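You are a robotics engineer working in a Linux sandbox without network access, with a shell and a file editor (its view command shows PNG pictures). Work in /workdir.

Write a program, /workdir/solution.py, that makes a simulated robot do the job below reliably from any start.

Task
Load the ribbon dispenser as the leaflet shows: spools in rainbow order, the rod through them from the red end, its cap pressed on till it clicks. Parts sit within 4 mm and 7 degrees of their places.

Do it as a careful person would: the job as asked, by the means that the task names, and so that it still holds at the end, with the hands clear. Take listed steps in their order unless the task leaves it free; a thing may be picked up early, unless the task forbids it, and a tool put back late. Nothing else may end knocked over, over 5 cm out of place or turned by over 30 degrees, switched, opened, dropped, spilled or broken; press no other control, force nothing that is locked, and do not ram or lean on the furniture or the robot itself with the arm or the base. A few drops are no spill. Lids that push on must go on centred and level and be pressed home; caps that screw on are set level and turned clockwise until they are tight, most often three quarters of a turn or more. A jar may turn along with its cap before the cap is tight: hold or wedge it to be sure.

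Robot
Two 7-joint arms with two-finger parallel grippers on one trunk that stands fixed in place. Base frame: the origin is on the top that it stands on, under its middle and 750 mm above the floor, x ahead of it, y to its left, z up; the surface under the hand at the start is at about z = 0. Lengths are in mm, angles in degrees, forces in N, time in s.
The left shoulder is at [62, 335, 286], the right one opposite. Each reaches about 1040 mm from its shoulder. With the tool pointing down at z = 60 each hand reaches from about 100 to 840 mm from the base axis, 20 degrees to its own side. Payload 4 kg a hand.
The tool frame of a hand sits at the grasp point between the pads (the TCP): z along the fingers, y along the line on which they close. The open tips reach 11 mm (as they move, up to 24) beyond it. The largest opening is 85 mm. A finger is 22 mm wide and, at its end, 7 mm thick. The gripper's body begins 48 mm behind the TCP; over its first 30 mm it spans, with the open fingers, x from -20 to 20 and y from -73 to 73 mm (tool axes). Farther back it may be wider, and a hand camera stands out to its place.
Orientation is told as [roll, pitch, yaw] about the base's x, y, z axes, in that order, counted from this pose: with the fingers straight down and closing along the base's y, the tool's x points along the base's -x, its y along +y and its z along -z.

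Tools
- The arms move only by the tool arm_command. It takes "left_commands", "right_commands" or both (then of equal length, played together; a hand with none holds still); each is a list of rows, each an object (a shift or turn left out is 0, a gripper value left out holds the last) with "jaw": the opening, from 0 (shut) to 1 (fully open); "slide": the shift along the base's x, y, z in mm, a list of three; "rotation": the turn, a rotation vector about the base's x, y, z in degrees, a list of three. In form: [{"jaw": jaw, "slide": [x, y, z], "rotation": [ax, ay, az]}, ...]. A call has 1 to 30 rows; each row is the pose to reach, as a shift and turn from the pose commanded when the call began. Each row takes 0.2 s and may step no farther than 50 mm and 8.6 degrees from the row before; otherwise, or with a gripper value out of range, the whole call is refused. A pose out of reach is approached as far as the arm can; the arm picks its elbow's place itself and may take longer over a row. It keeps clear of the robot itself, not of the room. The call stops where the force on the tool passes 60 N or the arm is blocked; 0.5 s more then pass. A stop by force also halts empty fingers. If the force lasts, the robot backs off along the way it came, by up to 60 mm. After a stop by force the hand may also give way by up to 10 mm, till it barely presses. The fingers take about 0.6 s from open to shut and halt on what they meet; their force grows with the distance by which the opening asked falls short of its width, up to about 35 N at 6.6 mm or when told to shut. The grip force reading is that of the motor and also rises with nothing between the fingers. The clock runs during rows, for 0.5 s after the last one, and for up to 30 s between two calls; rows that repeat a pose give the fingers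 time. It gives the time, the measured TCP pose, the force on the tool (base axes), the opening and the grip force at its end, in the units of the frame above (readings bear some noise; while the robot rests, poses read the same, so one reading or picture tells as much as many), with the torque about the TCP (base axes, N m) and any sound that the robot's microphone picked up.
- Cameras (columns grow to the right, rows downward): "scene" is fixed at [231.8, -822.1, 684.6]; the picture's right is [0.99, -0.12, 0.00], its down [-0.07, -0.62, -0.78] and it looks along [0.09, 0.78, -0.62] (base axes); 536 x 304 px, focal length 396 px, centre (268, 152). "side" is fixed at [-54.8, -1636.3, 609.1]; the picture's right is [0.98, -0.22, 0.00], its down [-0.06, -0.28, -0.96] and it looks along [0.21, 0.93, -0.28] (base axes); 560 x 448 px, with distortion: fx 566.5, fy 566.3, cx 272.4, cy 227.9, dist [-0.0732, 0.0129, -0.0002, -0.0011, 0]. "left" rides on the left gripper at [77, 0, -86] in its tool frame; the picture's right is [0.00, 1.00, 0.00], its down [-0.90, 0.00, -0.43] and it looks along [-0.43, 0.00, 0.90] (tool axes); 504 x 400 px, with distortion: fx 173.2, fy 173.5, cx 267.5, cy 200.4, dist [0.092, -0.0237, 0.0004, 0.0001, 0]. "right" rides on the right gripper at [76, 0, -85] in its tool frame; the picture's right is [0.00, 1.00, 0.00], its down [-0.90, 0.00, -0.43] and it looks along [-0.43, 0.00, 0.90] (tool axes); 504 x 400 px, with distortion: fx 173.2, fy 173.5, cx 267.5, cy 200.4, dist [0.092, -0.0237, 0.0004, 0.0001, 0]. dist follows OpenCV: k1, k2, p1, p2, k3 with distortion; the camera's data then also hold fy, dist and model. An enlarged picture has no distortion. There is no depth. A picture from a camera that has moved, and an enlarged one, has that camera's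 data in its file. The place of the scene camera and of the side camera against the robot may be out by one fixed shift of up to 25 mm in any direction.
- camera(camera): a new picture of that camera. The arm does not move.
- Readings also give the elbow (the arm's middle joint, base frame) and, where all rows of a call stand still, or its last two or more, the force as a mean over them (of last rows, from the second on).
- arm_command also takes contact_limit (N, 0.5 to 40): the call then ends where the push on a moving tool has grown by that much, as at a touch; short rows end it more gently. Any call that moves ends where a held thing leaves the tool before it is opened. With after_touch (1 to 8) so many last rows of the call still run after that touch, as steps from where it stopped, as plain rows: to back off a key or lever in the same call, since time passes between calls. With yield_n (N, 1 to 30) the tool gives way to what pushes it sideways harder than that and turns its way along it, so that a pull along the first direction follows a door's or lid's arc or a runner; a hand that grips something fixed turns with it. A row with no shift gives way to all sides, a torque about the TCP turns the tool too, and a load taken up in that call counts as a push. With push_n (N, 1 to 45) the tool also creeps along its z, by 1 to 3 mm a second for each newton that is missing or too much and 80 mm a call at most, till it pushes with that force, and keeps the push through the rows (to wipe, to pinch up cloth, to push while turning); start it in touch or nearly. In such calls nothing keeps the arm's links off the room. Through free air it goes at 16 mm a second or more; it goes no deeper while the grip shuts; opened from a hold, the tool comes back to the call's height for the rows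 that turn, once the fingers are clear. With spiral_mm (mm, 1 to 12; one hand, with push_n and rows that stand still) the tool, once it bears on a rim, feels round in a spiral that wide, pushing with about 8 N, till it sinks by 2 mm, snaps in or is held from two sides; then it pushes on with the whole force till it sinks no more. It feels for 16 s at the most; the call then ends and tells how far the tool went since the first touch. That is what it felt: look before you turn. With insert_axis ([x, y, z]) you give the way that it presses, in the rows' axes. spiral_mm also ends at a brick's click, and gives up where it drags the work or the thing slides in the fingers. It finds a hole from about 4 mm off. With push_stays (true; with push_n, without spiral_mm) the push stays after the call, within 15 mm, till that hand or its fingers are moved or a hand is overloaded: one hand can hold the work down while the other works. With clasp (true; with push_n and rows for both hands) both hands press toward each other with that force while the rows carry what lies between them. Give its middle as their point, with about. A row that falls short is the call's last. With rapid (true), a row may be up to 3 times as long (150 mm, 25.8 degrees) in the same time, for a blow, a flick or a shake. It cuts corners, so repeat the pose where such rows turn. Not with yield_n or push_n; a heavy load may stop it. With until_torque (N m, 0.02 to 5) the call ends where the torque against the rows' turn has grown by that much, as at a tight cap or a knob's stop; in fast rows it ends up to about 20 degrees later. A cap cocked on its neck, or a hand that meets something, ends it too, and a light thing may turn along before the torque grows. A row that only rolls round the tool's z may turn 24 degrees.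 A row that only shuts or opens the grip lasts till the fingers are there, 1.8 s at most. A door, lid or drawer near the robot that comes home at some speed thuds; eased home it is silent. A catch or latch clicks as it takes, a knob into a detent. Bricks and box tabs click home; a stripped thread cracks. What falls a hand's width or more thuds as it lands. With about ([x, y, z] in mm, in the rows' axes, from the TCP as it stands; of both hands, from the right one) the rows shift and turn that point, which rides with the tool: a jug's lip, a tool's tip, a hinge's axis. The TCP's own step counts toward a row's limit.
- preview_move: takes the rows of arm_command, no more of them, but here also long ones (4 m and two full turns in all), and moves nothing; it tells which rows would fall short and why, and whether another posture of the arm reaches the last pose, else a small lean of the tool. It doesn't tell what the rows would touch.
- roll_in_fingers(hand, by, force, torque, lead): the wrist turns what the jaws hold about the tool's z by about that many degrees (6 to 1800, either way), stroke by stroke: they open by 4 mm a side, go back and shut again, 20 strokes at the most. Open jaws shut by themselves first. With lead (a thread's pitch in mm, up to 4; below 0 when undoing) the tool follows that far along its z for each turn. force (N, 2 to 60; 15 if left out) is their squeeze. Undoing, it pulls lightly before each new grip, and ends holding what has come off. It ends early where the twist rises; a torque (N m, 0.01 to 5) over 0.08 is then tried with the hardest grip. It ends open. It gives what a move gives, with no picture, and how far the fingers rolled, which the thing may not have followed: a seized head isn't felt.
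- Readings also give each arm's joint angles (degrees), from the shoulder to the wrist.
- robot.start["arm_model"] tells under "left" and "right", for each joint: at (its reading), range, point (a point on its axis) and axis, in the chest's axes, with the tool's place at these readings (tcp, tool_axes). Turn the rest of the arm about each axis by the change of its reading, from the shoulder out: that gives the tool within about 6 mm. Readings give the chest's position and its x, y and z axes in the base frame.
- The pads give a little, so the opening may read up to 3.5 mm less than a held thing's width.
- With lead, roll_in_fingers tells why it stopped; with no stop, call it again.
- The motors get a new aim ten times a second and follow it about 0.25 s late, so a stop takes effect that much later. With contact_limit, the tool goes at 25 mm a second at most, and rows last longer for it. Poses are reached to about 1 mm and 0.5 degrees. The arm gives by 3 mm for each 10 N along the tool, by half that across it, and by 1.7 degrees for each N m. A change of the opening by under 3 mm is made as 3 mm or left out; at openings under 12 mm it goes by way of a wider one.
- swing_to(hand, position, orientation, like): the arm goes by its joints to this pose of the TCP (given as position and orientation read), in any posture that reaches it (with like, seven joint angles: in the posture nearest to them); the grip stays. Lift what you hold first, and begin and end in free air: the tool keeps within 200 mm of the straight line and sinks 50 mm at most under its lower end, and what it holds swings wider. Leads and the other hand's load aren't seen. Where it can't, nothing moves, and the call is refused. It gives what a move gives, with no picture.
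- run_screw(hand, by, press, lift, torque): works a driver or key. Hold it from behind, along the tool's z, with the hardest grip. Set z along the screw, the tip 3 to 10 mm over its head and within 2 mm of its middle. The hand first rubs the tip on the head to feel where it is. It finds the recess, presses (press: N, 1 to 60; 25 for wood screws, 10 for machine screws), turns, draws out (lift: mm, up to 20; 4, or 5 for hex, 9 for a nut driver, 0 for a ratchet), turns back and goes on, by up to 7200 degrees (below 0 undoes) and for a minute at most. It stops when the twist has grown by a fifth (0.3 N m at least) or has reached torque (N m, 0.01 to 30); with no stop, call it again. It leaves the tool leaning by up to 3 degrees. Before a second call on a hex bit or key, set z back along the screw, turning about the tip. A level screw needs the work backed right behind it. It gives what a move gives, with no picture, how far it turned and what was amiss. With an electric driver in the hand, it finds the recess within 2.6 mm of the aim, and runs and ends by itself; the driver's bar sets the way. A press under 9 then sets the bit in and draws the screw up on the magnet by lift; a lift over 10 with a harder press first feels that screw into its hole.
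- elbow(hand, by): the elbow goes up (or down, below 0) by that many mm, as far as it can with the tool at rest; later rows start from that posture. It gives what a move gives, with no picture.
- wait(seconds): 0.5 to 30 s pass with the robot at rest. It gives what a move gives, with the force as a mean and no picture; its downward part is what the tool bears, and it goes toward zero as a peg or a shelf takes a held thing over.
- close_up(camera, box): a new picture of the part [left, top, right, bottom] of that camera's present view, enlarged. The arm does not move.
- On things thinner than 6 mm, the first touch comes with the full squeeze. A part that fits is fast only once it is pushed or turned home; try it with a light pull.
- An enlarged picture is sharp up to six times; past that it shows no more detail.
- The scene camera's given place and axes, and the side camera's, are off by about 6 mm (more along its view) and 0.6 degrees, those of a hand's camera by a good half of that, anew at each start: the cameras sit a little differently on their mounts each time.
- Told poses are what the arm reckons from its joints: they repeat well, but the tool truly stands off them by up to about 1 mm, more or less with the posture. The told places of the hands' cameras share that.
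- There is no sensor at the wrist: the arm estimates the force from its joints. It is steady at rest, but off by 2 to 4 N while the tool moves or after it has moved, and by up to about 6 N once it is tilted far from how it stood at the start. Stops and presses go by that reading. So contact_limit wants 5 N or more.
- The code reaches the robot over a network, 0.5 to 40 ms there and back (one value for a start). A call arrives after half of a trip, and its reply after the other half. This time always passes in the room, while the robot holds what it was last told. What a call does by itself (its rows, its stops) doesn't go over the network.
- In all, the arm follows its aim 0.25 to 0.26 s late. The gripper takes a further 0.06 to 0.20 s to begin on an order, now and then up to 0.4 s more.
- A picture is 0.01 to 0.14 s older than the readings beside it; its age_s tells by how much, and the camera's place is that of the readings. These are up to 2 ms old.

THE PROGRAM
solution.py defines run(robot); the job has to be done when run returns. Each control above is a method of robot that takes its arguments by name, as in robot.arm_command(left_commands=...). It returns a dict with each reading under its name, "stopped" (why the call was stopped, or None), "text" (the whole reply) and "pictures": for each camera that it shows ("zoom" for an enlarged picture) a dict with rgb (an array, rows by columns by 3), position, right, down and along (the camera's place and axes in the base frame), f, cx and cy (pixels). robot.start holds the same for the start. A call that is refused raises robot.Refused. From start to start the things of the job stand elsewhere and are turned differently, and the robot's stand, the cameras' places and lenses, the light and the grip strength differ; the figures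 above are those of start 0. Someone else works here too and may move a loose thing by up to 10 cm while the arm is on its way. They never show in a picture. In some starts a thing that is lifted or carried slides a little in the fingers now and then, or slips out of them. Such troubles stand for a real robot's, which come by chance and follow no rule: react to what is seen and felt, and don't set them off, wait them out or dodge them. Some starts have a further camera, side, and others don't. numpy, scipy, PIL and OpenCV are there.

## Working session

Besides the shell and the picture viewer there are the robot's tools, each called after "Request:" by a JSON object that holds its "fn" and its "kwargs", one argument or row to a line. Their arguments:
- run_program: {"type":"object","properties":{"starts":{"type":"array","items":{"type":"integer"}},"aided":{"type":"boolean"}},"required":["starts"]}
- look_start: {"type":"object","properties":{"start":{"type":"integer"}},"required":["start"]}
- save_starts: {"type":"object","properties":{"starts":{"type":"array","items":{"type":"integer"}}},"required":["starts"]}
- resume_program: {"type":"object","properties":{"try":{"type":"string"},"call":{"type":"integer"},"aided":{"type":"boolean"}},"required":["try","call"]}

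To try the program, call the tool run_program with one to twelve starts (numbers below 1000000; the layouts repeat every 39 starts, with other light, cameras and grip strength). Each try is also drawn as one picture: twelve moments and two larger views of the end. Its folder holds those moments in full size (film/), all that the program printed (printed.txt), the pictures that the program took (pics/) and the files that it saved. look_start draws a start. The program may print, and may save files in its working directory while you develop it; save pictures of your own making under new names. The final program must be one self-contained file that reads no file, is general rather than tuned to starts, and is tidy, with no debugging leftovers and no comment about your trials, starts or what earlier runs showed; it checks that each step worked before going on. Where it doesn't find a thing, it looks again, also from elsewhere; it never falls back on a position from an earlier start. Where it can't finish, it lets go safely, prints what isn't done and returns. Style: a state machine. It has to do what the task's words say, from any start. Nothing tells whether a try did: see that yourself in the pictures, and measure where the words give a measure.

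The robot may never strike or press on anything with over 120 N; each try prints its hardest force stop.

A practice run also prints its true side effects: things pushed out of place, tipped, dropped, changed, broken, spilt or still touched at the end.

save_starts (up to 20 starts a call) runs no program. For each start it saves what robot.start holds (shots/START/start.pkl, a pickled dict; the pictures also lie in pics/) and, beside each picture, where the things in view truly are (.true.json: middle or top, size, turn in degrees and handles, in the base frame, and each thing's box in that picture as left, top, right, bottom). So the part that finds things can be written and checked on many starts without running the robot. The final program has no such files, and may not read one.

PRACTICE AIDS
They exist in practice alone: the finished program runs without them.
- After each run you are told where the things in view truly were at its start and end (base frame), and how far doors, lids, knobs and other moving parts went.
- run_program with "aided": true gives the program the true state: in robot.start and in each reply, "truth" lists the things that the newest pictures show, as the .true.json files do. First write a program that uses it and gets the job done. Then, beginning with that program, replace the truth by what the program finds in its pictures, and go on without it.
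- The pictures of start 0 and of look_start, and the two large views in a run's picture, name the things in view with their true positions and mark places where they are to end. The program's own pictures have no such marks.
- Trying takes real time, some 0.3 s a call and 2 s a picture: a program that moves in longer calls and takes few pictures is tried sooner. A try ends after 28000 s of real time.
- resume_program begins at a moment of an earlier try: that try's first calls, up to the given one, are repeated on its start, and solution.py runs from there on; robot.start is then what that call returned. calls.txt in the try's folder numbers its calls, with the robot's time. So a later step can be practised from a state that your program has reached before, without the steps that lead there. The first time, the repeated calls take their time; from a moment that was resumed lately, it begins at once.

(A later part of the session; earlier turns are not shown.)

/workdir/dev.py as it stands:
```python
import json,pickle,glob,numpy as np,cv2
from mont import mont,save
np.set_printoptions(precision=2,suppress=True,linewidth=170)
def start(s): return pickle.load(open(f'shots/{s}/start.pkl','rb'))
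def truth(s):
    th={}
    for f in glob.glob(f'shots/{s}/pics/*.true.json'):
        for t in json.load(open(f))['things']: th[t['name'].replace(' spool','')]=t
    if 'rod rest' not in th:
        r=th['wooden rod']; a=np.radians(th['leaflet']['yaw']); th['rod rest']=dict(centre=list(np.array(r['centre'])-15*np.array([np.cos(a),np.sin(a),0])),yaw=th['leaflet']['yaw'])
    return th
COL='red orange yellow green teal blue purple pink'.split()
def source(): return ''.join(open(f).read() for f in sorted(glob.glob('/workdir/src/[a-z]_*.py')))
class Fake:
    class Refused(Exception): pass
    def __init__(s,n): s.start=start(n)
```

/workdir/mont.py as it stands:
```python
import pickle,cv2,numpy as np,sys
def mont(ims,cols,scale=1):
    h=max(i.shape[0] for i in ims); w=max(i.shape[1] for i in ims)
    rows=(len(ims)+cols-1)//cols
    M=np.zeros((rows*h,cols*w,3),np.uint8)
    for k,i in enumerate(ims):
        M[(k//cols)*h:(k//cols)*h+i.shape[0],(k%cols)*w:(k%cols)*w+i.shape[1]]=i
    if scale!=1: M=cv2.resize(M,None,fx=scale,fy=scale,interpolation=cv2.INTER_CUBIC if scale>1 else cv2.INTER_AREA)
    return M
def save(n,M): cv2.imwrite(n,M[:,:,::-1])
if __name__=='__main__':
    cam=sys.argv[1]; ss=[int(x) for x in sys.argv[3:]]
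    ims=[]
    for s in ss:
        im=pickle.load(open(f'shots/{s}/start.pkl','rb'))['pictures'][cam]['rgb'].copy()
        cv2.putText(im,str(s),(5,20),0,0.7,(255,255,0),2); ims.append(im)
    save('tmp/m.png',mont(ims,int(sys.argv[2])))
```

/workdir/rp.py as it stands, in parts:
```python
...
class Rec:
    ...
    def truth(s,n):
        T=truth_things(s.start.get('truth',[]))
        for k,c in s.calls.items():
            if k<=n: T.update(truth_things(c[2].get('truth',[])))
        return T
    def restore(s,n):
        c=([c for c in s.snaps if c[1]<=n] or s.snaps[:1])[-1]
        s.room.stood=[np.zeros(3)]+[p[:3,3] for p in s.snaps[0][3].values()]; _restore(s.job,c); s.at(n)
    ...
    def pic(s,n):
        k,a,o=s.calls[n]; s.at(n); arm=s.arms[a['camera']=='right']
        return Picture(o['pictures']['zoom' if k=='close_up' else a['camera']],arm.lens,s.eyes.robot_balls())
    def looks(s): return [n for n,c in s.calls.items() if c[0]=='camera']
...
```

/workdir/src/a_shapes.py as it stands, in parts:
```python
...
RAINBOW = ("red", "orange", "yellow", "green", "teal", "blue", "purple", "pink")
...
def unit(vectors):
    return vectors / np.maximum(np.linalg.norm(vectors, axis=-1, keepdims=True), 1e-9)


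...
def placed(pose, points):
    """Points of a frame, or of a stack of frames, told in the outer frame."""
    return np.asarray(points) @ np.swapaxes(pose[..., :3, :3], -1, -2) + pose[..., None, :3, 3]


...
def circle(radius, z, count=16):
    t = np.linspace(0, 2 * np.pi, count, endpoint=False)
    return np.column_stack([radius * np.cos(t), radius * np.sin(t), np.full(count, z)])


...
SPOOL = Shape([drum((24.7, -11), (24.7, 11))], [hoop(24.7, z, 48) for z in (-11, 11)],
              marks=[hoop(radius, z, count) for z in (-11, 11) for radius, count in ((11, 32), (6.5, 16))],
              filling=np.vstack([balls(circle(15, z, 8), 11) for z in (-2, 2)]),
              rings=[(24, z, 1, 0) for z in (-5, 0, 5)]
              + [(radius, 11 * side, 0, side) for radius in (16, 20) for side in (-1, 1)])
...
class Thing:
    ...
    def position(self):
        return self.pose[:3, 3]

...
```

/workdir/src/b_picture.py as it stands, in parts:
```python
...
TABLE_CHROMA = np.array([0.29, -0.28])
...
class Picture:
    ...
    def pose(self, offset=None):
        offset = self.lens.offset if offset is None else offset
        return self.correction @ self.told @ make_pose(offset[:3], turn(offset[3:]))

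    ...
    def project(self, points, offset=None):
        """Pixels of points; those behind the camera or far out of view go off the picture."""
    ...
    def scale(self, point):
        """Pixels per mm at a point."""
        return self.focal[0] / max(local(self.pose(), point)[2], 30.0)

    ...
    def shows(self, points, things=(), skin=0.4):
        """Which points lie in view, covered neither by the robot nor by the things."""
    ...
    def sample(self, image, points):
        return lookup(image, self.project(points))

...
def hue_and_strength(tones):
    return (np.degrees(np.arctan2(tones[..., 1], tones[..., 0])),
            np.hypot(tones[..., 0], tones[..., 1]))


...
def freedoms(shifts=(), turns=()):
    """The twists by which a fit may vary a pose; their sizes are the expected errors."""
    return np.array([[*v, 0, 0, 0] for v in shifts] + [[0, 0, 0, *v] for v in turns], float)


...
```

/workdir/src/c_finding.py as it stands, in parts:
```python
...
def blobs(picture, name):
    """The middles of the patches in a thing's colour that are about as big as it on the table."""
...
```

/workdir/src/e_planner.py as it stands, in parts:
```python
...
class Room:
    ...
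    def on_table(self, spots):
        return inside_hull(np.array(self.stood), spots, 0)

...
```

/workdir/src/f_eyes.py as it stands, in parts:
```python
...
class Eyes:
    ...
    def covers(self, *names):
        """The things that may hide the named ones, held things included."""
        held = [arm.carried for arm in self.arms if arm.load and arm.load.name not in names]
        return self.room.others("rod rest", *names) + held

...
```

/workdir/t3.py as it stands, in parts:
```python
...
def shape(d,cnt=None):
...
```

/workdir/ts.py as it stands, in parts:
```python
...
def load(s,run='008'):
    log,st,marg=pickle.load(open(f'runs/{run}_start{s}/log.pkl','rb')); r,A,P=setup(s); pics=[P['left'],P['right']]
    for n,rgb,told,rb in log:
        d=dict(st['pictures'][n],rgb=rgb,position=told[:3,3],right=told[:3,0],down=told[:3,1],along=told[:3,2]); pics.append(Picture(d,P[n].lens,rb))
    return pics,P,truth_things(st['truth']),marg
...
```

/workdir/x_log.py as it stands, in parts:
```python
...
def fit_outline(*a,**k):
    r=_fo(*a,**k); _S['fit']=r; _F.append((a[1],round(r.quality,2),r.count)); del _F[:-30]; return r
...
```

Request:
{"fn": "run_program", "kwargs": {
  "starts": [2,4,6,7,8,10,11,13,14,15,16,18],
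  "aided": true
}}

```text
start 2: the program ran to its end; ended at 460 s after 259 calls; force stops 0; side effects: none; picture: runs/015_start2/film.png
truly, at the start (base frame, mm): ribbon dispenser middle [258.0, -143.0, 29.0], turned -77.0 degrees; red spool middle [470.0, -475.0, 11.0], turned 168.0 degrees; orange spool middle [437.0, 246.0, 11.0], turned -119.0 degrees; yellow spool middle [229.0, -521.0, 11.0], turned 111.0 degrees; green spool middle [373.0, 142.0, 11.0], turned -42.0 degrees; teal spool middle [176.0, 156.0, 11.0], turned -81.0 degrees; blue spool middle [193.0, -314.0, 11.0], turned -36.0 degrees; purple spool middle [96.0, 216.0, 11.0], turned 5.0 degrees; pink spool middle [434.0, -376.0, 11.0], turned -32.0 degrees; wooden rod middle [370.0, -117.0, 28.0], turned -167.0 degrees; end cap middle [287.0, -350.0, 13.0], turned 88.0 degrees; leaflet middle [563.0, -73.0, 133.0], turned -77.0 degrees; rod rest middle [366.0, -103.0, 15.0], turned -77.0 degrees
truly, at the end (base frame, mm): ribbon dispenser middle [257.0, -141.0, 29.0], turned -77.0 degrees; red spool middle [236.0, -47.0, 39.0], turned -167.0 degrees; orange spool middle [242.0, -74.0, 39.0], turned 13.0 degrees; yellow spool middle [248.0, -101.0, 39.0], turned -167.0 degrees; green spool middle [255.0, -128.0, 39.0], turned 13.0 degrees; teal spool middle [260.0, -154.0, 39.0], turned 13.0 degrees; blue spool middle [266.0, -181.0, 39.0], turned 13.0 degrees; purple spool middle [273.0, -208.0, 39.0], turned -167.0 degrees; pink spool middle [279.0, -235.0, 39.0], turned -167.0 degrees; wooden rod middle [256.0, -136.0, 39.0], turned -167.0 degrees; end cap middle [287.0, -272.0, 39.0], turned -167.0 degrees; rod rest middle [367.0, -103.0, 15.0], turned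 -77.0 degrees; leaflet middle [563.0, -73.0, 133.0], turned -77.0 degrees; flameless candle middle [430.0, -780.0, 32.0], turned -79.0 degrees
Done: the spools are in rainbow order, the rod is through them and its cap is on.
t=460 calls=257 wall=496

start 4: the program ran to its end; ended at 436 s after 236 calls; force stops 0; side effects: rb rod is still touched; picture: runs/015_start4/film.png
truly, at the start (base frame, mm): ribbon dispenser middle [330.0, -141.0, 29.0], turned -79.0 degrees; red spool middle [141.0, -263.0, 11.0], turned 146.0 degrees; orange spool middle [174.0, 128.0, 11.0], turned -24.0 degrees; yellow spool middle [405.0, -421.0, 11.0], turned -84.0 degrees; green spool middle [135.0, -74.0, 11.0], turned 133.0 degrees; teal spool middle [199.0, 34.0, 11.0], turned -62.0 degrees; blue spool middle [325.0, -352.0, 11.0], turned 65.0 degrees; purple spool middle [263.0, 220.0, 11.0], turned 116.0 degrees; pink spool middle [537.0, -378.0, 11.0], turned -70.0 degrees; wooden rod middle [444.0, -119.0, 28.0], turned -169.0 degrees; end cap middle [329.0, -444.0, 13.0], turned -127.0 degrees; rod rest middle [440.0, -104.0, 15.0], turned -79.0 degrees; leaflet middle [638.0, -81.0, 133.0], turned -79.0 degrees
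truly, at the end (base frame, mm): ribbon dispenser middle [334.0, -170.0, 29.0], turned -80.0 degrees; red spool middle [317.0, -75.0, 39.0], turned -170.0 degrees; orange spool middle [322.0, -102.0, 39.0], turned 10.0 degrees; yellow spool middle [326.0, -129.0, 39.0], turned 10.0 degrees; green spool middle [331.0, -157.0, 39.0], turned -170.0 degrees; teal spool middle [336.0, -184.0, 39.0], turned 10.0 degrees; blue spool middle [341.0, -211.0, 39.0], turned -170.0 degrees; purple spool middle [346.0, -238.0, 39.0], turned -170.0 degrees; pink spool middle [351.0, -266.0, 39.0], turned 10.0 degrees; wooden rod middle [360.0, 330.0, 367.0], turned 147.0 degrees; end cap middle [329.0, -444.0, 13.0], turned -127.0 degrees; burner cap middle [287.0, 686.0, 185.0], turned -79.0 degrees; flameless candle middle [501.0, -780.0, 32.0], turned -79.0 degrees
aim (rod): the rod has shifted in the fingers
thread (rod): the rod's tip was caught
set_down (rod): no arm has a free way there
set_down (rod): no arm has a free way there
set_down (rod): no arm has a free way there
set_down (rod): no arm has a free way there
set_down (rod): no arm has a free way there
set_down (rod): no arm has a free way there
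Not done: rod, cap
t=428 calls=235 wall=476

start 6: the program ran to its end; ended at 485 s after 266 calls; force stops 0; side effects: none; picture: runs/015_start6/film.png
truly, at the start (base frame, mm): ribbon dispenser middle [260.0, -70.0, 29.0], turned -79.0 degrees; red spool middle [216.0, -308.0, 11.0], turned -14.0 degrees; orange spool middle [140.0, 66.0, 11.0], turned -151.0 degrees; yellow spool middle [120.0, -212.0, 11.0], turned 106.0 degrees; green spool middle [192.0, 189.0, 11.0], turned -13.0 degrees; teal spool middle [337.0, 223.0, 11.0], turned -136.0 degrees; blue spool middle [158.0, -364.0, 11.0], turned 119.0 degrees; purple spool middle [69.0, 148.0, 11.0], turned 124.0 degrees; pink spool middle [394.0, -328.0, 11.0], turned 80.0 degrees; wooden rod middle [373.0, -48.0, 28.0], turned -169.0 degrees; end cap middle [275.0, -440.0, 13.0], turned 121.0 degrees; leaflet middle [568.0, -10.0, 133.0], turned -79.0 degrees; flameless candle middle [430.0, -709.0, 32.0], turned -79.0 degrees; rod rest middle [370.0, -33.0, 15.0], turned -79.0 degrees; corner post middle [385.0, -820.0, 80.0], turned 11.0 degrees; candle cup middle [332.0, -729.0, 9.0], turned -79.0 degrees
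truly, at the end (base frame, mm): ribbon dispenser middle [259.0, -70.0, 29.0], turned -78.0 degrees; red spool middle [240.0, 24.0, 40.0], turned 12.0 degrees; orange spool middle [246.0, -3.0, 39.0], turned 12.0 degrees; yellow spool middle [251.0, -30.0, 40.0], turned -168.0 degrees; green spool middle [257.0, -57.0, 39.0], turned -168.0 degrees; teal spool middle [262.0, -83.0, 39.0], turned 12.0 degrees; blue spool middle [268.0, -110.0, 40.0], turned -168.0 degrees; purple spool middle [273.0, -137.0, 39.0], turned -168.0 degrees; pink spool middle [279.0, -164.0, 39.0], turned -168.0 degrees; wooden rod middle [258.0, -65.0, 39.0], turned -168.0 degrees; end cap middle [286.0, -201.0, 39.0], turned -168.0 degrees; rod rest middle [370.0, -33.0, 15.0], turned -79.0 degrees; leaflet middle [568.0, -10.0, 133.0], turned -79.0 degrees; burner cap middle [217.0, 757.0, 185.0], turned -79.0 degrees; burner grate middle [99.0, 734.0, 185.0], turned -79.0 degrees
Done: the spools are in rainbow order, the rod is through them and its cap is on.
t=485 calls=264 wall=505

start 7: the program ran to its end; ended at 455 s after 262 calls; force stops 0; side effects: none; picture: runs/015_start7/film.png
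truly, at the start (base frame, mm): ribbon dispenser middle [330.0, -141.0, 29.0], turned -79.0 degrees; red spool middle [190.0, -222.0, 11.0], turned -14.0 degrees; orange spool middle [48.0, 183.0, 11.0], turned -35.0 degrees; yellow spool middle [187.0, -457.0, 11.0], turned -34.0 degrees; green spool middle [175.0, -14.0, 11.0], turned -150.0 degrees; teal spool middle [329.0, 138.0, 11.0], turned -41.0 degrees; blue spool middle [400.0, -444.0, 11.0], turned 176.0 degrees; purple spool middle [400.0, 84.0, 11.0], turned 131.0 degrees; pink spool middle [587.0, -407.0, 11.0], turned 86.0 degrees; wooden rod middle [444.0, -119.0, 28.0], turned -169.0 degrees; end cap middle [292.0, -435.0, 13.0], turned -168.0 degrees; rod rest middle [440.0, -104.0, 15.0], turned -79.0 degrees; leaflet middle [638.0, -81.0, 133.0], turned -79.0 degrees; flameless candle middle [500.0, -780.0, 32.0], turned -79.0 degrees; corner post middle [456.0, -891.0, 80.0], turned 11.0 degrees; candle cup middle [402.0, -799.0, 9.0], turned -79.0 degrees
truly, at the end (base frame, mm): ribbon dispenser middle [328.0, -139.0, 29.0], turned -78.0 degrees; red spool middle [307.0, -46.0, 39.0], turned 12.0 degrees; orange spool middle [313.0, -73.0, 39.0], turned 12.0 degrees; yellow spool middle [319.0, -99.0, 39.0], turned 12.0 degrees; green spool middle [325.0, -126.0, 40.0], turned -168.0 degrees; teal spool middle [331.0, -153.0, 39.0], turned -168.0 degrees; blue spool middle [337.0, -180.0, 39.0], turned -168.0 degrees; purple spool middle [343.0, -207.0, 39.0], turned 12.0 degrees; pink spool middle [349.0, -233.0, 39.0], turned -168.0 degrees; wooden rod middle [327.0, -134.0, 39.0], turned -168.0 degrees; end cap middle [357.0, -270.0, 39.0], turned 12.0 degrees; rod rest middle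 [441.0, -104.0, 15.0], turned -79.0 degrees; leaflet middle [638.0, -81.0, 133.0], turned -79.0 degrees; flameless candle middle [500.0, -780.0, 32.0], turned -79.0 degrees
Done: the spools are in rainbow order, the rod is through them and its cap is on.
t=455 calls=258 wall=469

start 8: the program ran to its end; ended at 270 s after 145 calls; force stops 0; side effects: none; picture: runs/015_start8/film.png
truly, at the start (base frame, mm): ribbon dispenser middle [326.0, -54.0, 29.0], turned -77.0 degrees; red spool middle [230.0, -165.0, 11.0], turned -113.0 degrees; orange spool middle [452.0, 310.0, 11.0], turned -33.0 degrees; yellow spool middle [438.0, -311.0, 11.0], turned 54.0 degrees; green spool middle [117.0, -8.0, 11.0], turned 26.0 degrees; teal spool middle [364.0, 172.0, 11.0], turned 31.0 degrees; blue spool middle [309.0, -246.0, 11.0], turned 145.0 degrees; purple spool middle [70.0, 177.0, 11.0], turned -3.0 degrees; pink spool middle [188.0, -425.0, 11.0], turned 155.0 degrees; wooden rod middle [438.0, -28.0, 28.0], turned -167.0 degrees; end cap middle [301.0, -330.0, 13.0], turned -170.0 degrees; leaflet middle [631.0, 17.0, 133.0], turned -77.0 degrees; rod rest middle [434.0, -13.0, 15.0], turned -77.0 degrees; flameless candle middle [501.0, -709.0, 32.0], turned -79.0 degrees; candle cup middle [403.0, -729.0, 9.0], turned -79.0 degrees; corner post middle [456.0, -820.0, 80.0], turned 11.0 degrees
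truly, at the end (base frame, mm): ribbon dispenser middle [326.0, -54.0, 29.0], turned -77.0 degrees; red spool middle [304.0, 40.0, 39.0], turned 13.0 degrees; orange spool middle [310.0, 14.0, 40.0], turned -167.0 degrees; yellow spool middle [316.0, -13.0, 40.0], turned 13.0 degrees; green spool middle [322.0, -41.0, 39.0], turned -167.0 degrees; teal spool middle [364.0, 172.0, 11.0], turned 31.0 degrees; blue spool middle [309.0, -246.0, 11.0], turned 145.0 degrees; purple spool middle [70.0, 177.0, 11.0], turned -3.0 degrees; pink spool middle [188.0, -425.0, 11.0], turned 155.0 degrees; wooden rod middle [438.0, -28.0, 28.0], turned -167.0 degrees; end cap middle [301.0, -330.0, 13.0], turned -170.0 degrees; burner cap middle [287.0, 757.0, 185.0], turned -79.0 degrees; candle cup middle [403.0, -729.0, 9.0], turned -79.0 degrees; burner grate middle [170.0, 734.0, 185.0], turned -79.0 degrees; flameless candle middle [501.0, -709.0, 32.0], turned -79.0 degrees; corner post middle [397.0, -831.0, 80.0], turned -79.0 degrees
Not done: teal, blue, purple, pink, rod, cap
t=270 calls=144 wall=255

start 10: the program ran to its end; ended at 592 s after 346 calls; force stops 0; side effects: none; picture: runs/015_start10/film.png
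truly, at the start (base frame, mm): ribbon dispenser middle [306.0, -165.0, 29.0], turned -67.0 degrees; red spool middle [370.0, -476.0, 11.0], turned 138.0 degrees; orange spool middle [370.0, 157.0, 11.0], turned -79.0 degrees; yellow spool middle [399.0, -330.0, 11.0], turned 142.0 degrees; green spool middle [163.0, 52.0, 11.0], turned 10.0 degrees; teal spool middle [331.0, 249.0, 11.0], turned 67.0 degrees; blue spool middle [192.0, -401.0, 11.0], turned -149.0 degrees; purple spool middle [168.0, 167.0, 11.0], turned 170.0 degrees; pink spool middle [519.0, -280.0, 11.0], turned -110.0 degrees; wooden rod middle [413.0, -120.0, 28.0], turned -157.0 degrees; end cap middle [475.0, -446.0, 13.0], turned -170.0 degrees; flameless candle middle [501.0, -709.0, 32.0], turned -79.0 degrees; leaflet middle [595.0, -43.0, 133.0], turned -67.0 degrees; rod rest middle [406.0, -107.0, 15.0], turned -67.0 degrees; candle cup middle [403.0, -729.0, 9.0], turned -79.0 degrees; corner post middle [456.0, -820.0, 80.0], turned 11.0 degrees
truly, at the end (base frame, mm): ribbon dispenser middle [274.0, -124.0, 29.0], turned -52.0 degrees; red spool middle [216.0, -48.0, 39.0], turned -142.0 degrees; orange spool middle [232.0, -70.0, 39.0], turned -142.0 degrees; yellow spool middle [250.0, -92.0, 39.0], turned -142.0 degrees; green spool middle [266.0, -113.0, 39.0], turned -142.0 degrees; teal spool middle [283.0, -135.0, 40.0], turned -142.0 degrees; blue spool middle [300.0, -157.0, 39.0], turned 38.0 degrees; purple spool middle [316.0, -179.0, 39.0], turned 38.0 degrees; pink spool middle [333.0, -201.0, 39.0], turned 38.0 degrees; wooden rod middle [271.0, -120.0, 39.0], turned -142.0 degrees; end cap middle [315.0, 66.0, 12.0], turned -136.0 degrees; rod rest middle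 [406.0, -107.0, 15.0], turned -67.0 degrees; leaflet middle [595.0, -43.0, 133.0], turned -67.0 degrees; burner grate middle [170.0, 734.0, 185.0], turned -79.0 degrees
seat (green): the right arm was stopped: stopped (right hand): the held thing left the tool; the commanded pose is now the measured one
fetch (cap): the right hand was held up
fetch (cap): the fingers closed to 32 mm
fetch (cap): the fingers closed to 0 mm
fetch (cap): the fingers closed to 0 mm
Not done: cap
t=592 calls=343 wall=582

start 11: the program ran to its end; ended at 370 s after 199 calls; force stops 0; side effects: none; picture: runs/015_start11/film.png
truly, at the start (base frame, mm): ribbon dispenser middle [228.0, -99.0, 29.0], turned 126.0 degrees; red spool middle [406.0, -212.0, 11.0], turned 127.0 degrees; orange spool middle [267.0, 194.0, 11.0], turned 149.0 degrees; yellow spool middle [321.0, -346.0, 11.0], turned 34.0 degrees; green spool middle [319.0, 278.0, 11.0], turned 90.0 degrees; teal spool middle [390.0, 163.0, 11.0], turned -36.0 degrees; blue spool middle [166.0, -255.0, 11.0], turned 14.0 degrees; purple spool middle [92.0, 85.0, 11.0], turned -147.0 degrees; pink spool middle [479.0, -401.0, 11.0], turned -48.0 degrees; wooden rod middle [444.0, -48.0, 28.0], turned -169.0 degrees; end cap middle [584.0, -298.0, 13.0], turned 16.0 degrees; rod rest middle [440.0, -33.0, 15.0], turned -79.0 degrees; leaflet middle [638.0, -10.0, 133.0], turned -79.0 degrees
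truly, at the end (base frame, mm): ribbon dispenser middle [325.0, -100.0, 29.0], turned 111.0 degrees; red spool middle [358.0, -190.0, 39.0], turned -159.0 degrees; orange spool middle [349.0, -164.0, 39.0], turned -159.0 degrees; yellow spool middle [339.0, -139.0, 39.0], turned -159.0 degrees; green spool middle [330.0, -113.0, 40.0], turned -159.0 degrees; teal spool middle [320.0, -87.0, 39.0], turned 21.0 degrees; blue spool middle [310.0, -60.0, 39.0], turned 21.0 degrees; purple spool middle [300.0, -35.0, 39.0], turned 21.0 degrees; pink spool middle [291.0, -10.0, 39.0], turned 21.0 degrees; wooden rod middle [444.0, -48.0, 28.0], turned -169.0 degrees; end cap middle [584.0, -298.0, 13.0], turned 16.0 degrees; flameless candle middle [501.0, -709.0, 32.0], turned -79.0 degrees; candle cup middle [403.0, -729.0, 9.0], turned -79.0 degrees; corner post middle [456.0, -820.0, 80.0], turned 11.0 degrees; corner post middle [397.0, -831.0, 80.0], turned -79.0 degrees; leaflet middle [638.0, -10.0, 133.0], turned -79.0 degrees
fetch (rod): no arm has a free way there
fetch (rod): no arm has a free way there
fetch (rod): no arm has a free way there
fetch (rod): no arm has a free way there
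fetch (rod): no arm has a free way there
fetch (rod): no arm has a free way there
fetch (rod): no arm has a free way there
Not done: rod, cap
t=355 calls=199 wall=377

start 13: the program ran to its end; ended at 241 s after 140 calls; force stops 0; side effects: none; picture: runs/015_start13/film.png
truly, at the start (base frame, mm): ribbon dispenser middle [330.0, -70.0, 29.0], turned -79.0 degrees; red spool middle [193.0, -214.0, 11.0], turned 96.0 degrees; orange spool middle [404.0, 192.0, 11.0], turned 98.0 degrees; yellow spool middle [392.0, -281.0, 11.0], turned 31.0 degrees; green spool middle [356.0, 278.0, 11.0], turned -143.0 degrees; teal spool middle [206.0, 119.0, 11.0], turned -17.0 degrees; blue spool middle [171.0, -115.0, 11.0], turned 143.0 degrees; purple spool middle [292.0, 216.0, 11.0], turned -70.0 degrees; pink spool middle [232.0, -345.0, 11.0], turned 131.0 degrees; wooden rod middle [444.0, -48.0, 28.0], turned -169.0 degrees; end cap middle [506.0, -247.0, 13.0], turned -164.0 degrees; leaflet middle [638.0, -10.0, 133.0], turned -79.0 degrees; rod rest middle [440.0, -33.0, 15.0], turned -79.0 degrees
truly, at the end (base frame, mm): ribbon dispenser middle [330.0, -70.0, 29.0], turned -79.0 degrees; red spool middle [312.0, 24.0, 39.0], turned -169.0 degrees; orange spool middle [317.0, -2.0, 40.0], turned -169.0 degrees; yellow spool middle [322.0, -29.0, 39.0], turned -169.0 degrees; green spool middle [356.0, 278.0, 11.0], turned -143.0 degrees; teal spool middle [206.0, 119.0, 11.0], turned -17.0 degrees; blue spool middle [171.0, -115.0, 11.0], turned 143.0 degrees; purple spool middle [292.0, 216.0, 11.0], turned -70.0 degrees; pink spool middle [232.0, -345.0, 11.0], turned 131.0 degrees; wooden rod middle [444.0, -48.0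, 28.0], turned -169.0 degrees; end cap middle [506.0, -247.0, 13.0], turned -164.0 degrees; candle cup middle [403.0, -729.0, 9.0], turned -79.0 degrees; rod rest middle [440.0, -33.0, 15.0], turned -79.0 degrees; flameless candle middle [501.0, -709.0, 32.0], turned -79.0 degrees; corner post middle [397.0, -831.0, 80.0], turned -79.0 degrees; corner post middle [456.0, -820.0, 80.0], turned 11.0 degrees
Not done: green, teal, blue, purple, pink, rod, cap
t=241 calls=140 wall=237

start 14: the program ran to its end; ended at 302 s after 118 calls; force stops 0; side effects: none; picture: runs/015_start14/film.png
truly, at the start (base frame, mm): ribbon dispenser middle [324.0, -143.0, 29.0], turned -80.0 degrees; red spool middle [527.0, -380.0, 11.0], turned -121.0 degrees; orange spool middle [186.0, 178.0, 11.0], turned 26.0 degrees; yellow spool middle [324.0, -434.0, 11.0], turned 100.0 degrees; green spool middle [363.0, 256.0, 11.0], turned 170.0 degrees; teal spool middle [399.0, 146.0, 11.0], turned -94.0 degrees; blue spool middle [179.0, -277.0, 11.0], turned -86.0 degrees; purple spool middle [335.0, 77.0, 11.0], turned 97.0 degrees; pink spool middle [264.0, -530.0, 11.0], turned 43.0 degrees; wooden rod middle [438.0, -122.0, 28.0], turned -170.0 degrees; end cap middle [452.0, -483.0, 13.0], turned -173.0 degrees; rod rest middle [435.0, -107.0, 15.0], turned -80.0 degrees; leaflet middle [633.0, -86.0, 133.0], turned -80.0 degrees; flameless candle middle [500.0, -780.0, 32.0], turned -79.0 degrees; candle cup middle [402.0, -799.0, 9.0], turned -79.0 degrees; corner post middle [456.0, -891.0, 80.0], turned 11.0 degrees
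truly, at the end (base frame, mm): ribbon dispenser middle [324.0, -143.0, 29.0], turned -80.0 degrees; red spool middle [527.0, -380.0, 11.0], turned -121.0 degrees; orange spool middle [186.0, 178.0, 11.0], turned 26.0 degrees; yellow spool middle [324.0, -434.0, 11.0], turned 100.0 degrees; green spool middle [363.0, 256.0, 11.0], turned 170.0 degrees; teal spool middle [399.0, 146.0, 11.0], turned -94.0 degrees; blue spool middle [179.0, -277.0, 11.0], turned -86.0 degrees; purple spool middle [335.0, 77.0, 11.0], turned 97.0 degrees; pink spool middle [264.0, -530.0, 11.0], turned 43.0 degrees; wooden rod middle [438.0, -122.0, 28.0], turned -170.0 degrees; end cap middle [452.0, -483.0, 13.0], turned -173.0 degrees; leaflet middle [633.0, -86.0, 133.0], turned -80.0 degrees; rod rest middle [435.0, -107.0, 15.0], turned -80.0 degrees
search (red): no arm has a free way there
search (red): not found: pink
Not done: red, orange, yellow, green, teal, blue, purple, pink, rod, cap
t=302 calls=118 wall=280

start 15: the program ran to its end; ended at 534 s after 307 calls; force stops 0; side effects: none; picture: runs/015_start15/film.png
truly, at the start (base frame, mm): ribbon dispenser middle [126.0, -142.0, 29.0], turned -66.0 degrees; red spool middle [460.0, -415.0, 11.0], turned 56.0 degrees; orange spool middle [381.0, 187.0, 11.0], turned -167.0 degrees; yellow spool middle [358.0, -400.0, 11.0], turned -44.0 degrees; green spool middle [197.0, 41.0, 11.0], turned 176.0 degrees; teal spool middle [367.0, 65.0, 11.0], turned -51.0 degrees; blue spool middle [367.0, -242.0, 11.0], turned -41.0 degrees; purple spool middle [86.0, 171.0, 11.0], turned 178.0 degrees; pink spool middle [589.0, -441.0, 11.0], turned -58.0 degrees; wooden rod middle [444.0, -119.0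, 28.0], turned -169.0 degrees; end cap middle [204.0, -319.0, 13.0], turned 73.0 degrees; rod rest middle [440.0, -104.0, 15.0], turned -79.0 degrees; leaflet middle [638.0, -81.0, 133.0], turned -79.0 degrees; flameless candle middle [501.0, -780.0, 32.0], turned -79.0 degrees
truly, at the end (base frame, mm): ribbon dispenser middle [147.0, -98.0, 29.0], turned -139.0 degrees; red spool middle [219.0, -34.0, 39.0], turned -49.0 degrees; orange spool middle [198.0, -52.0, 39.0], turned -49.0 degrees; yellow spool middle [178.0, -71.0, 39.0], turned -49.0 degrees; green spool middle [157.0, -89.0, 39.0], turned 131.0 degrees; teal spool middle [136.0, -107.0, 39.0], turned -49.0 degrees; blue spool middle [116.0, -125.0, 39.0], turned -49.0 degrees; purple spool middle [95.0, -143.0, 40.0], turned 131.0 degrees; pink spool middle [75.0, -161.0, 39.0], turned -49.0 degrees; wooden rod middle [151.0, -94.0, 39.0], turned 131.0 degrees; end cap middle [46.0, -186.0, 39.0], turned 131.0 degrees; rod rest middle [440.0, -104.0, 15.0], turned -79.0 degrees
Done: the spools are in rainbow order, the rod is through them and its cap is on.
t=534 calls=300 wall=566

start 16: the program ran to its end; ended at 422 s after 251 calls; force stops 0; side effects: none; picture: runs/015_start16/film.png
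truly, at the start (base frame, mm): ribbon dispenser middle [337.0, -75.0, 29.0], turned -75.0 degrees; red spool middle [454.0, -301.0, 11.0], turned -168.0 degrees; orange spool middle [392.0, 271.0, 11.0], turned 111.0 degrees; yellow spool middle [146.0, -244.0, 11.0], turned -164.0 degrees; green spool middle [236.0, 354.0, 11.0], turned -8.0 degrees; teal spool middle [191.0, 111.0, 11.0], turned 109.0 degrees; blue spool middle [557.0, -258.0, 11.0], turned -130.0 degrees; purple spool middle [131.0, 219.0, 11.0], turned -97.0 degrees; pink spool middle [312.0, -287.0, 11.0], turned -115.0 degrees; wooden rod middle [449.0, -44.0, 28.0], turned -165.0 degrees; end cap middle [192.0, -149.0, 13.0], turned 107.0 degrees; leaflet middle [640.0, 8.0, 133.0], turned -75.0 degrees; rod rest middle [444.0, -30.0, 15.0], turned -75.0 degrees; flameless candle middle [501.0, -639.0, 32.0], turned -79.0 degrees
truly, at the end (base frame, mm): ribbon dispenser middle [337.0, -74.0, 29.0], turned -74.0 degrees; red spool middle [311.0, 18.0, 39.0], turned -164.0 degrees; orange spool middle [318.0, -8.0, 39.0], turned 16.0 degrees; yellow spool middle [326.0, -34.0, 39.0], turned -164.0 degrees; green spool middle [333.0, -61.0, 39.0], turned -164.0 degrees; teal spool middle [341.0, -87.0, 39.0], turned -164.0 degrees; blue spool middle [348.0, -113.0, 40.0], turned -164.0 degrees; purple spool middle [356.0, -141.0, 39.0], turned 16.0 degrees; pink spool middle [364.0, -167.0, 39.0], turned -164.0 degrees; wooden rod middle [335.0, -69.0, 39.0], turned -164.0 degrees; end cap middle [373.0, -203.0, 39.0], turned -164.0 degrees; rod rest middle [444.0, -30.0, 15.0], turned -75.0 degrees; flameless candle middle [501.0, -639.0, 32.0], turned -79.0 degrees; leaflet middle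 [640.0, 8.0, 133.0], turned -75.0 degrees; corner post middle [456.0, -749.0, 80.0], turned 11.0 degrees; candle cup middle [402.0, -658.0, 9.0], turned -79.0 degrees
Done: the spools are in rainbow order, the rod is through them and its cap is on.
t=422 calls=249 wall=426

start 18: the program ran to its end; ended at 446 s after 255 calls; force stops 0; side effects: none; picture: runs/015_start18/film.png
truly, at the start (base frame, mm): ribbon dispenser middle [495.0, 152.0, 29.0], turned -160.0 degrees; red spool middle [353.0, -78.0, 11.0], turned 39.0 degrees; orange spool middle [694.0, 229.0, 11.0], turned 4.0 degrees; yellow spool middle [103.0, 108.0, 11.0], turned -85.0 degrees; green spool middle [903.0, 223.0, 11.0], turned 163.0 degrees; teal spool middle [769.0, 186.0, 11.0], turned -61.0 degrees; blue spool middle [427.0, 289.0, 11.0], turned -29.0 degrees; purple spool middle [871.0, 136.0, 11.0], turned 35.0 degrees; pink spool middle [257.0, 216.0, 11.0], turned 66.0 degrees; wooden rod middle [535.0, 43.0, 28.0], turned 110.0 degrees; end cap middle [281.0, 61.0, 13.0], turned 162.0 degrees; leaflet middle [603.0, -142.0, 133.0], turned -160.0 degrees; rod rest middle [549.0, 49.0, 15.0], turned -160.0 degrees
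truly, at the end (base frame, mm): ribbon dispenser middle [495.0, 159.0, 29.0], turned -157.0 degrees; red spool middle [584.0, 195.0, 39.0], turned -67.0 degrees; orange spool middle [558.0, 185.0, 39.0], turned -67.0 degrees; yellow spool middle [533.0, 174.0, 39.0], turned -67.0 degrees; green spool middle [507.0, 164.0, 39.0], turned 113.0 degrees; teal spool middle [482.0, 153.0, 39.0], turned 113.0 degrees; blue spool middle [456.0, 143.0, 39.0], turned -67.0 degrees; purple spool middle [431.0, 132.0, 39.0], turned -67.0 degrees; pink spool middle [406.0, 122.0, 39.0], turned -67.0 degrees; wooden rod middle [500.0, 161.0, 39.0], turned -67.0 degrees; end cap middle [371.0, 107.0, 39.0], turned 113.0 degrees; rod rest middle [549.0, 49.0, 15.0], turned -160.0 degrees; leaflet middle [603.0, -142.0, 133.0], turned -160.0 degrees
Done: the spools are in rainbow order, the rod is through them and its cap is on.
t=446 calls=251 wall=473
```

```bash
cd /workdir; N=14 W=150 ./lg 015_start8 015_start13 015_start14; tail -22 runs/015_start8/log.txt | cut -c1-170
```

```text
== 015_start8
 162.5 #87   LOSE pink [('blue', 0.64, 67), ('purple', 0.83, 122), ('pink', 0.47, 122)]
 162.5 #87   home? pink False ('pink', 0.2, 92) [4.3 1.6 1.5]
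 162.5 #87 STATE search teal
 175.8 #94   LOSE pink [('blue', 0.6, 73), ('purple', 0.82, 122), ('pink', 0.5, 122)]
 175.8 #94   home? pink False ('pink', 0.21, 94) [2.9 0.9 1.5]
 175.8 #94 STATE search teal
 182.0 #97 STATE search teal
 190.6 #102   LOSE pink [('blue', 0.56, 67), ('purple', 0.82, 122), ('pink', 0.5, 122)]
 190.6 #102   home? pink False ('pink', 0.21, 92) [2.7 1.2 1.4]
 190.6 #102 STATE search teal
 204.8 #109   LOSE pink [('blue', 0.63, 69), ('purple', 0.82, 122), ('pink', 0.51, 122)]
 204.8 #109   home? pink False ('pink', 0.2, 92) [3.3 0.9 1.6]
 204.8 #109 STATE search teal
 211.3 #112 STATE search teal
== 015_start13
  27.2 #14 STATE find_label red
  34.9 #17 STATE find_label red
 100.2 #55   LOSE rod [('dispenser', 0.19, 377), ('rod', 0.73, 171), ('knob', 0.05, 40)]
 117.7 #63   LOSE rod [('dispenser', 0.73, 96), ('rod', 0.3, 106), ('knob', 0.13, 49)]
 126.7 #69 STATE search green
 162.0 #81   LOSE pink [('blue', 0.79, 122), ('purple', 0.88, 121), ('pink', 0.53, 122)]
 162.0 #81   home? pink False ('pink', 0.26, 96) [1.9 0.7 2.9]
 162.0 #81 STATE search green
 166.8 #86   LOSE pink [('blue', 0.77, 122), ('purple', 0.89, 121), ('pink', 0.52, 123)]
 166.8 #86   home? pink False ('pink', 0.27, 97) [2.5 0.8 2.9]
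 166.8 #86 STATE search green
 166.8 #87 STATE search green
 172.2 #90 STATE search green
 184.7 #94 STATE search green
== 015_start14
  25.8 #13 STATE search red
  31.8 #15 STATE search red
  36.3 #17 STATE search red
  41.0 #20 STATE search red
  47.5 #24 STATE search red
  52.6 #27 STATE search red
  62.7 #31 STATE search red
  62.7 #31 SETBACK no arm has a free way there
  83.2 #35 STATE search red
  88.6 #38 STATE search red
  95.5 #41 STATE search red
 101.1 #44 STATE search red
 106.0 #47 STATE search red
 116.3 #50 STATE search red
 240.3 #128 STATE fetch teal
 246.9 #130   reach left 6.8 [372.6 179.9  86.2] [-6.1 -6.1 -5. ] dq 0
 247.8 #132   LOSE pink [('blue', 0.6, 72), ('purple', 0.83, 122), ('pink', 0.5, 122)]
 247.8 #132   home? pink False ('pink', 0.23, 94) [3.4 0.8 1.6]
 247.8 #132   look blu:2.1 cap:2.1 dis:0.8 pur:1.3 tea:0.1 | lost ['pink'] votes 4.6 leaf
 247.8 #132 STATE search teal
 254.1 #134   reach right 0.6 [ 317.4 -375.8  181.7] [-6.2 -2.3 -7.5] dq 1
 254.1 #135   look cap:0.8 pin:2.6 | lost [] votes 4.6 leaf
 254.1 #135 STATE fetch teal
 260.4 #137   reach left 6.8 [373.1 181.   86.5] [-6.1 -6.1 -5. ] dq 0
 261.4 #139   LOSE pink [('blue', 0.63, 68), ('purple', 0.82, 122), ('pink', 0.45, 122)]
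 261.4 #139   home? pink False ('pink', 0.21, 92) [3.  1.1 1.5]
 261.4 #139   look blu:1.4 cap:1.6 dis:0.7 pur:1.1 tea:0.2 | lost ['pink'] votes 5.0 leaf
 261.4 #139 STATE search teal
 267.6 #141   reach right 0.6 [ 317.  -376.3  182.2] [-6.3 -2.3 -7.4] dq 2
 267.6 #142   look cap:1.0 | lost ['pink'] votes 5.0 leaf
 267.6 #142 STATE search teal
 270.2 #143   reach right 1.1 [ 177.7 -473.5  157.9] [-6.5  4.1 -6.4] dq 0
 270.2 #144   look pin:1.6 pur:8.6 tea:7.3 | lost [] votes 5.0 leaf
 270.2 #144 STATE give_up teal
 270.2 #144 STATE recover teal
 270.2 #144 END wall 255 [array([ 0.5, -3.4,  3.6,  0.1, -0.2,  0.4]), array([-3.1, -2.9,  0.3,  0.2, -0.2,  0.2])]
```

```bash
cd /workdir; cat > tmp/dp.py <<'E'
from rp import *
from mont import *
np.set_printoptions(precision=2,suppress=True,linewidth=200)
ims=[]
def show(run,ns,name='pink'):
  R=Rec(run)
  for n in ns or R.looks():
    R.restore(n); p=R.pic(n); th=R.truth(10**4 if not ns else n)[name]
    if not p.shows(th.position[None])[0] or p.scale(th.position)<.25: continue
    f=fit_outline([p],name,th.pose,freedoms([8*X,8*Y]),[])
    pts=placed(f.pose,SPOOL.paint); nrm=SPOOL.facing; m=(unit(p.eye-pts)*nrm).sum(axis=1)>.3
    s=''
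    for lab,mm in (('top',m&(nrm[:,2]>.5)),('side',m&(nrm[:,2]==0))):
        if mm.any():
            t=p.sample(p.tones,pts[mm]); h,st=hue_and_strength(t); s+=' %s hue %.0f str %.2f br %.2f'%(lab,np.median(h),np.median(st),np.median(t[:,2]))+str(np.median(p.sample(p.rgb,pts[mm]),axis=0))
    print(run,n,'q %.2f sc %.2f'%(f.quality,p.scale(th.position)),s,len(blobs(p,name)))
    c=p.project(th.position[None])[0].astype(int).clip(30,p.size-30); ims.append(cv2.resize(p.rgb[c[1]-30:c[1]+30,c[0]-30:c[0]+30],None,fx=4,fy=4,interpolation=cv2.INTER_CUBIC))
    if not ns and len(ims)>11: break
show('015_start8',[87,94]); show('015_start13',[81,86]); show('015_start14',None)
save('tmp/m.png',mont(ims,6,1))
E
./py tmp/dp.py
```

```text
015_start8 87 q 0.47 sc 0.35  side hue 4 str 0.58 br 0.03[122.  66.  72.] 2
015_start8 94 q 0.50 sc 0.35  side hue 3 str 0.57 br 0.05[125.  68.  72.] 2
015_start13 81 q 0.53 sc 0.36  side hue 5 str 0.52 br 0.29[184. 107. 109.] 1
015_start13 86 q 0.52 sc 0.36  side hue 5 str 0.51 br 0.28[182.5 106.5 108. ] 1
015_start14 6 q 0.44 sc 0.27  top hue 7 str 0.17 br 0.41[222. 209. 226.] side hue -0 str 0.56 br -0.09[128.   76.5  81.5] 4
015_start14 13 q 0.45 sc 0.30  top hue 15 str 0.07 br 0.36[255. 208. 192.] side hue 0 str 0.51 br 0.04[180.  88.  79.] 6
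015_start14 31 q 0.75 sc 0.59  top hue -69 str 0.05 br 0.56[229. 251. 255.] side hue 3 str 0.50 br 0.32[201. 135. 151.] 1
015_start14 35 q 0.73 sc 0.39  top hue -2 str 0.04 br 0.33[247. 205. 185.] side hue 3 str 0.35 br 0.13[198. 113. 103.] 2
015_start14 56 q 0.80 sc 0.49  top hue 172 str 0.12 br 0.37[255. 250. 226.] side hue 12 str 0.34 br 0.34[249. 152. 144.] 2
```

View /workdir/tmp/m.png

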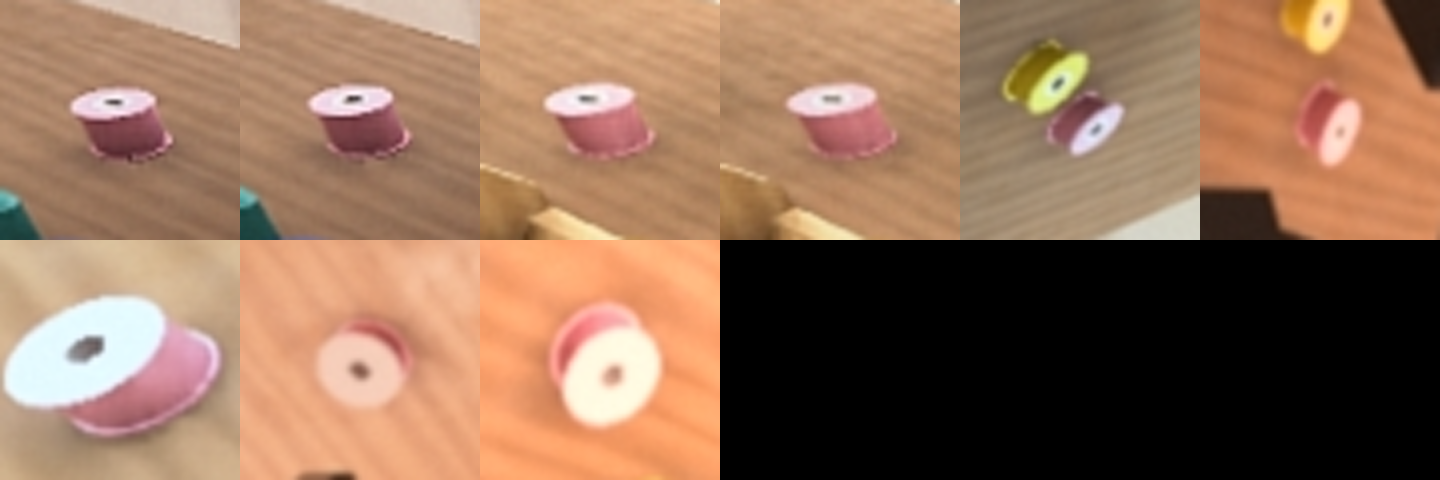

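```bash
cd /workdir; cat > tmp/stat.py <<'E'
from rp import *
rows=[]
for run in sys.argv[2:]:
    R=Rec(run)
    for n in R.looks():
        R.restore(n); p=R.pic(n); T=R.truth(n)
        for name in (*RAINBOW,'cap'):
            if name not in T or any(a.load and a.load.name==name for a in R.arms): continue
            fitted=name in R.room.fitted
            if fitted and n%3: continue
            th=R.room.things[name] if fitted else T[name]
            if not fitted and not on_table(th): continue
            if p.scale(th.position)<0.28 or not p.shows(th.position[None])[0]: continue
            cov=R.eyes.covers(name)
            f=fit_outline([p],name,th.pose,freedoms([5*X,5*Y]),cov)
            if f.quality<.4: continue
            pts=placed(f.pose,th.shape.paint); nrm=th.shape.facing@f.pose[:3,:3].T; m=((unit(p.eye-pts)*nrm).sum(axis=1)>.3)&p.shows(pts,[c for c in cov if c.name!='rod'],skin=-2.5)
            top=th.shape.facing[:,2]!=0
            rows.append((run,n,name,fitted,f.quality,p.scale(th.position),p.sample(p.tones,pts[m]),p.sample(p.rgb,pts[m]),top[m]))
pickle.dump(rows,open(sys.argv[1],'wb'))
E
export OMP_NUM_THREADS=1; (./py tmp/stat.py tmp/st1.pkl 015_start{2,4,6,7,8,10} 014_start{9,3,17} & ./py tmp/stat.py tmp/st2.pkl 015_start{11,13,14,15,16,18} 014_start{27,34} 013_start{0,5,20}; wait)
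cat > tmp/plot.py <<'E'
from rp import *
from mont import *
rows=pickle.load(open('tmp/st1.pkl','rb'))+pickle.load(open('tmp/st2.pkl','rb')); print(len(rows))
col=dict(red=(255,0,0),orange=(255,140,0),yellow=(220,220,0),green=(0,170,0),teal=(0,200,200),blue=(40,40,255),purple=(150,0,200),pink=(255,130,200),cap=(0,90,90))
ims=[]
for part in (True,False):
    im=np.full((800,800,3),255,np.uint8); px=lambda c:(int(400+c[0]*220),int(400-c[1]*220))
    for r in (.25,.5,1,1.5): cv2.circle(im,(400,400),int(r*220),(200,200,200),1)
    for a in range(0,360,30): cv2.line(im,(400,400),px(2*np.array([np.cos(np.radians(a)),np.sin(np.radians(a))])),(220,220,220),1)
    for run,n,name,fitted,q,sc,t,rgb,top in rows:
        m=top==part
        if m.sum()>=12: cv2.circle(im,px(np.median(t[m],axis=0)),2,col[name],-1)
    cv2.drawMarker(im,px(TABLE_CHROMA),(0,0,0)); ims.append(im)
save('tmp/m.png',np.hstack(ims))
E
./py tmp/plot.py
```

```text
2960
```

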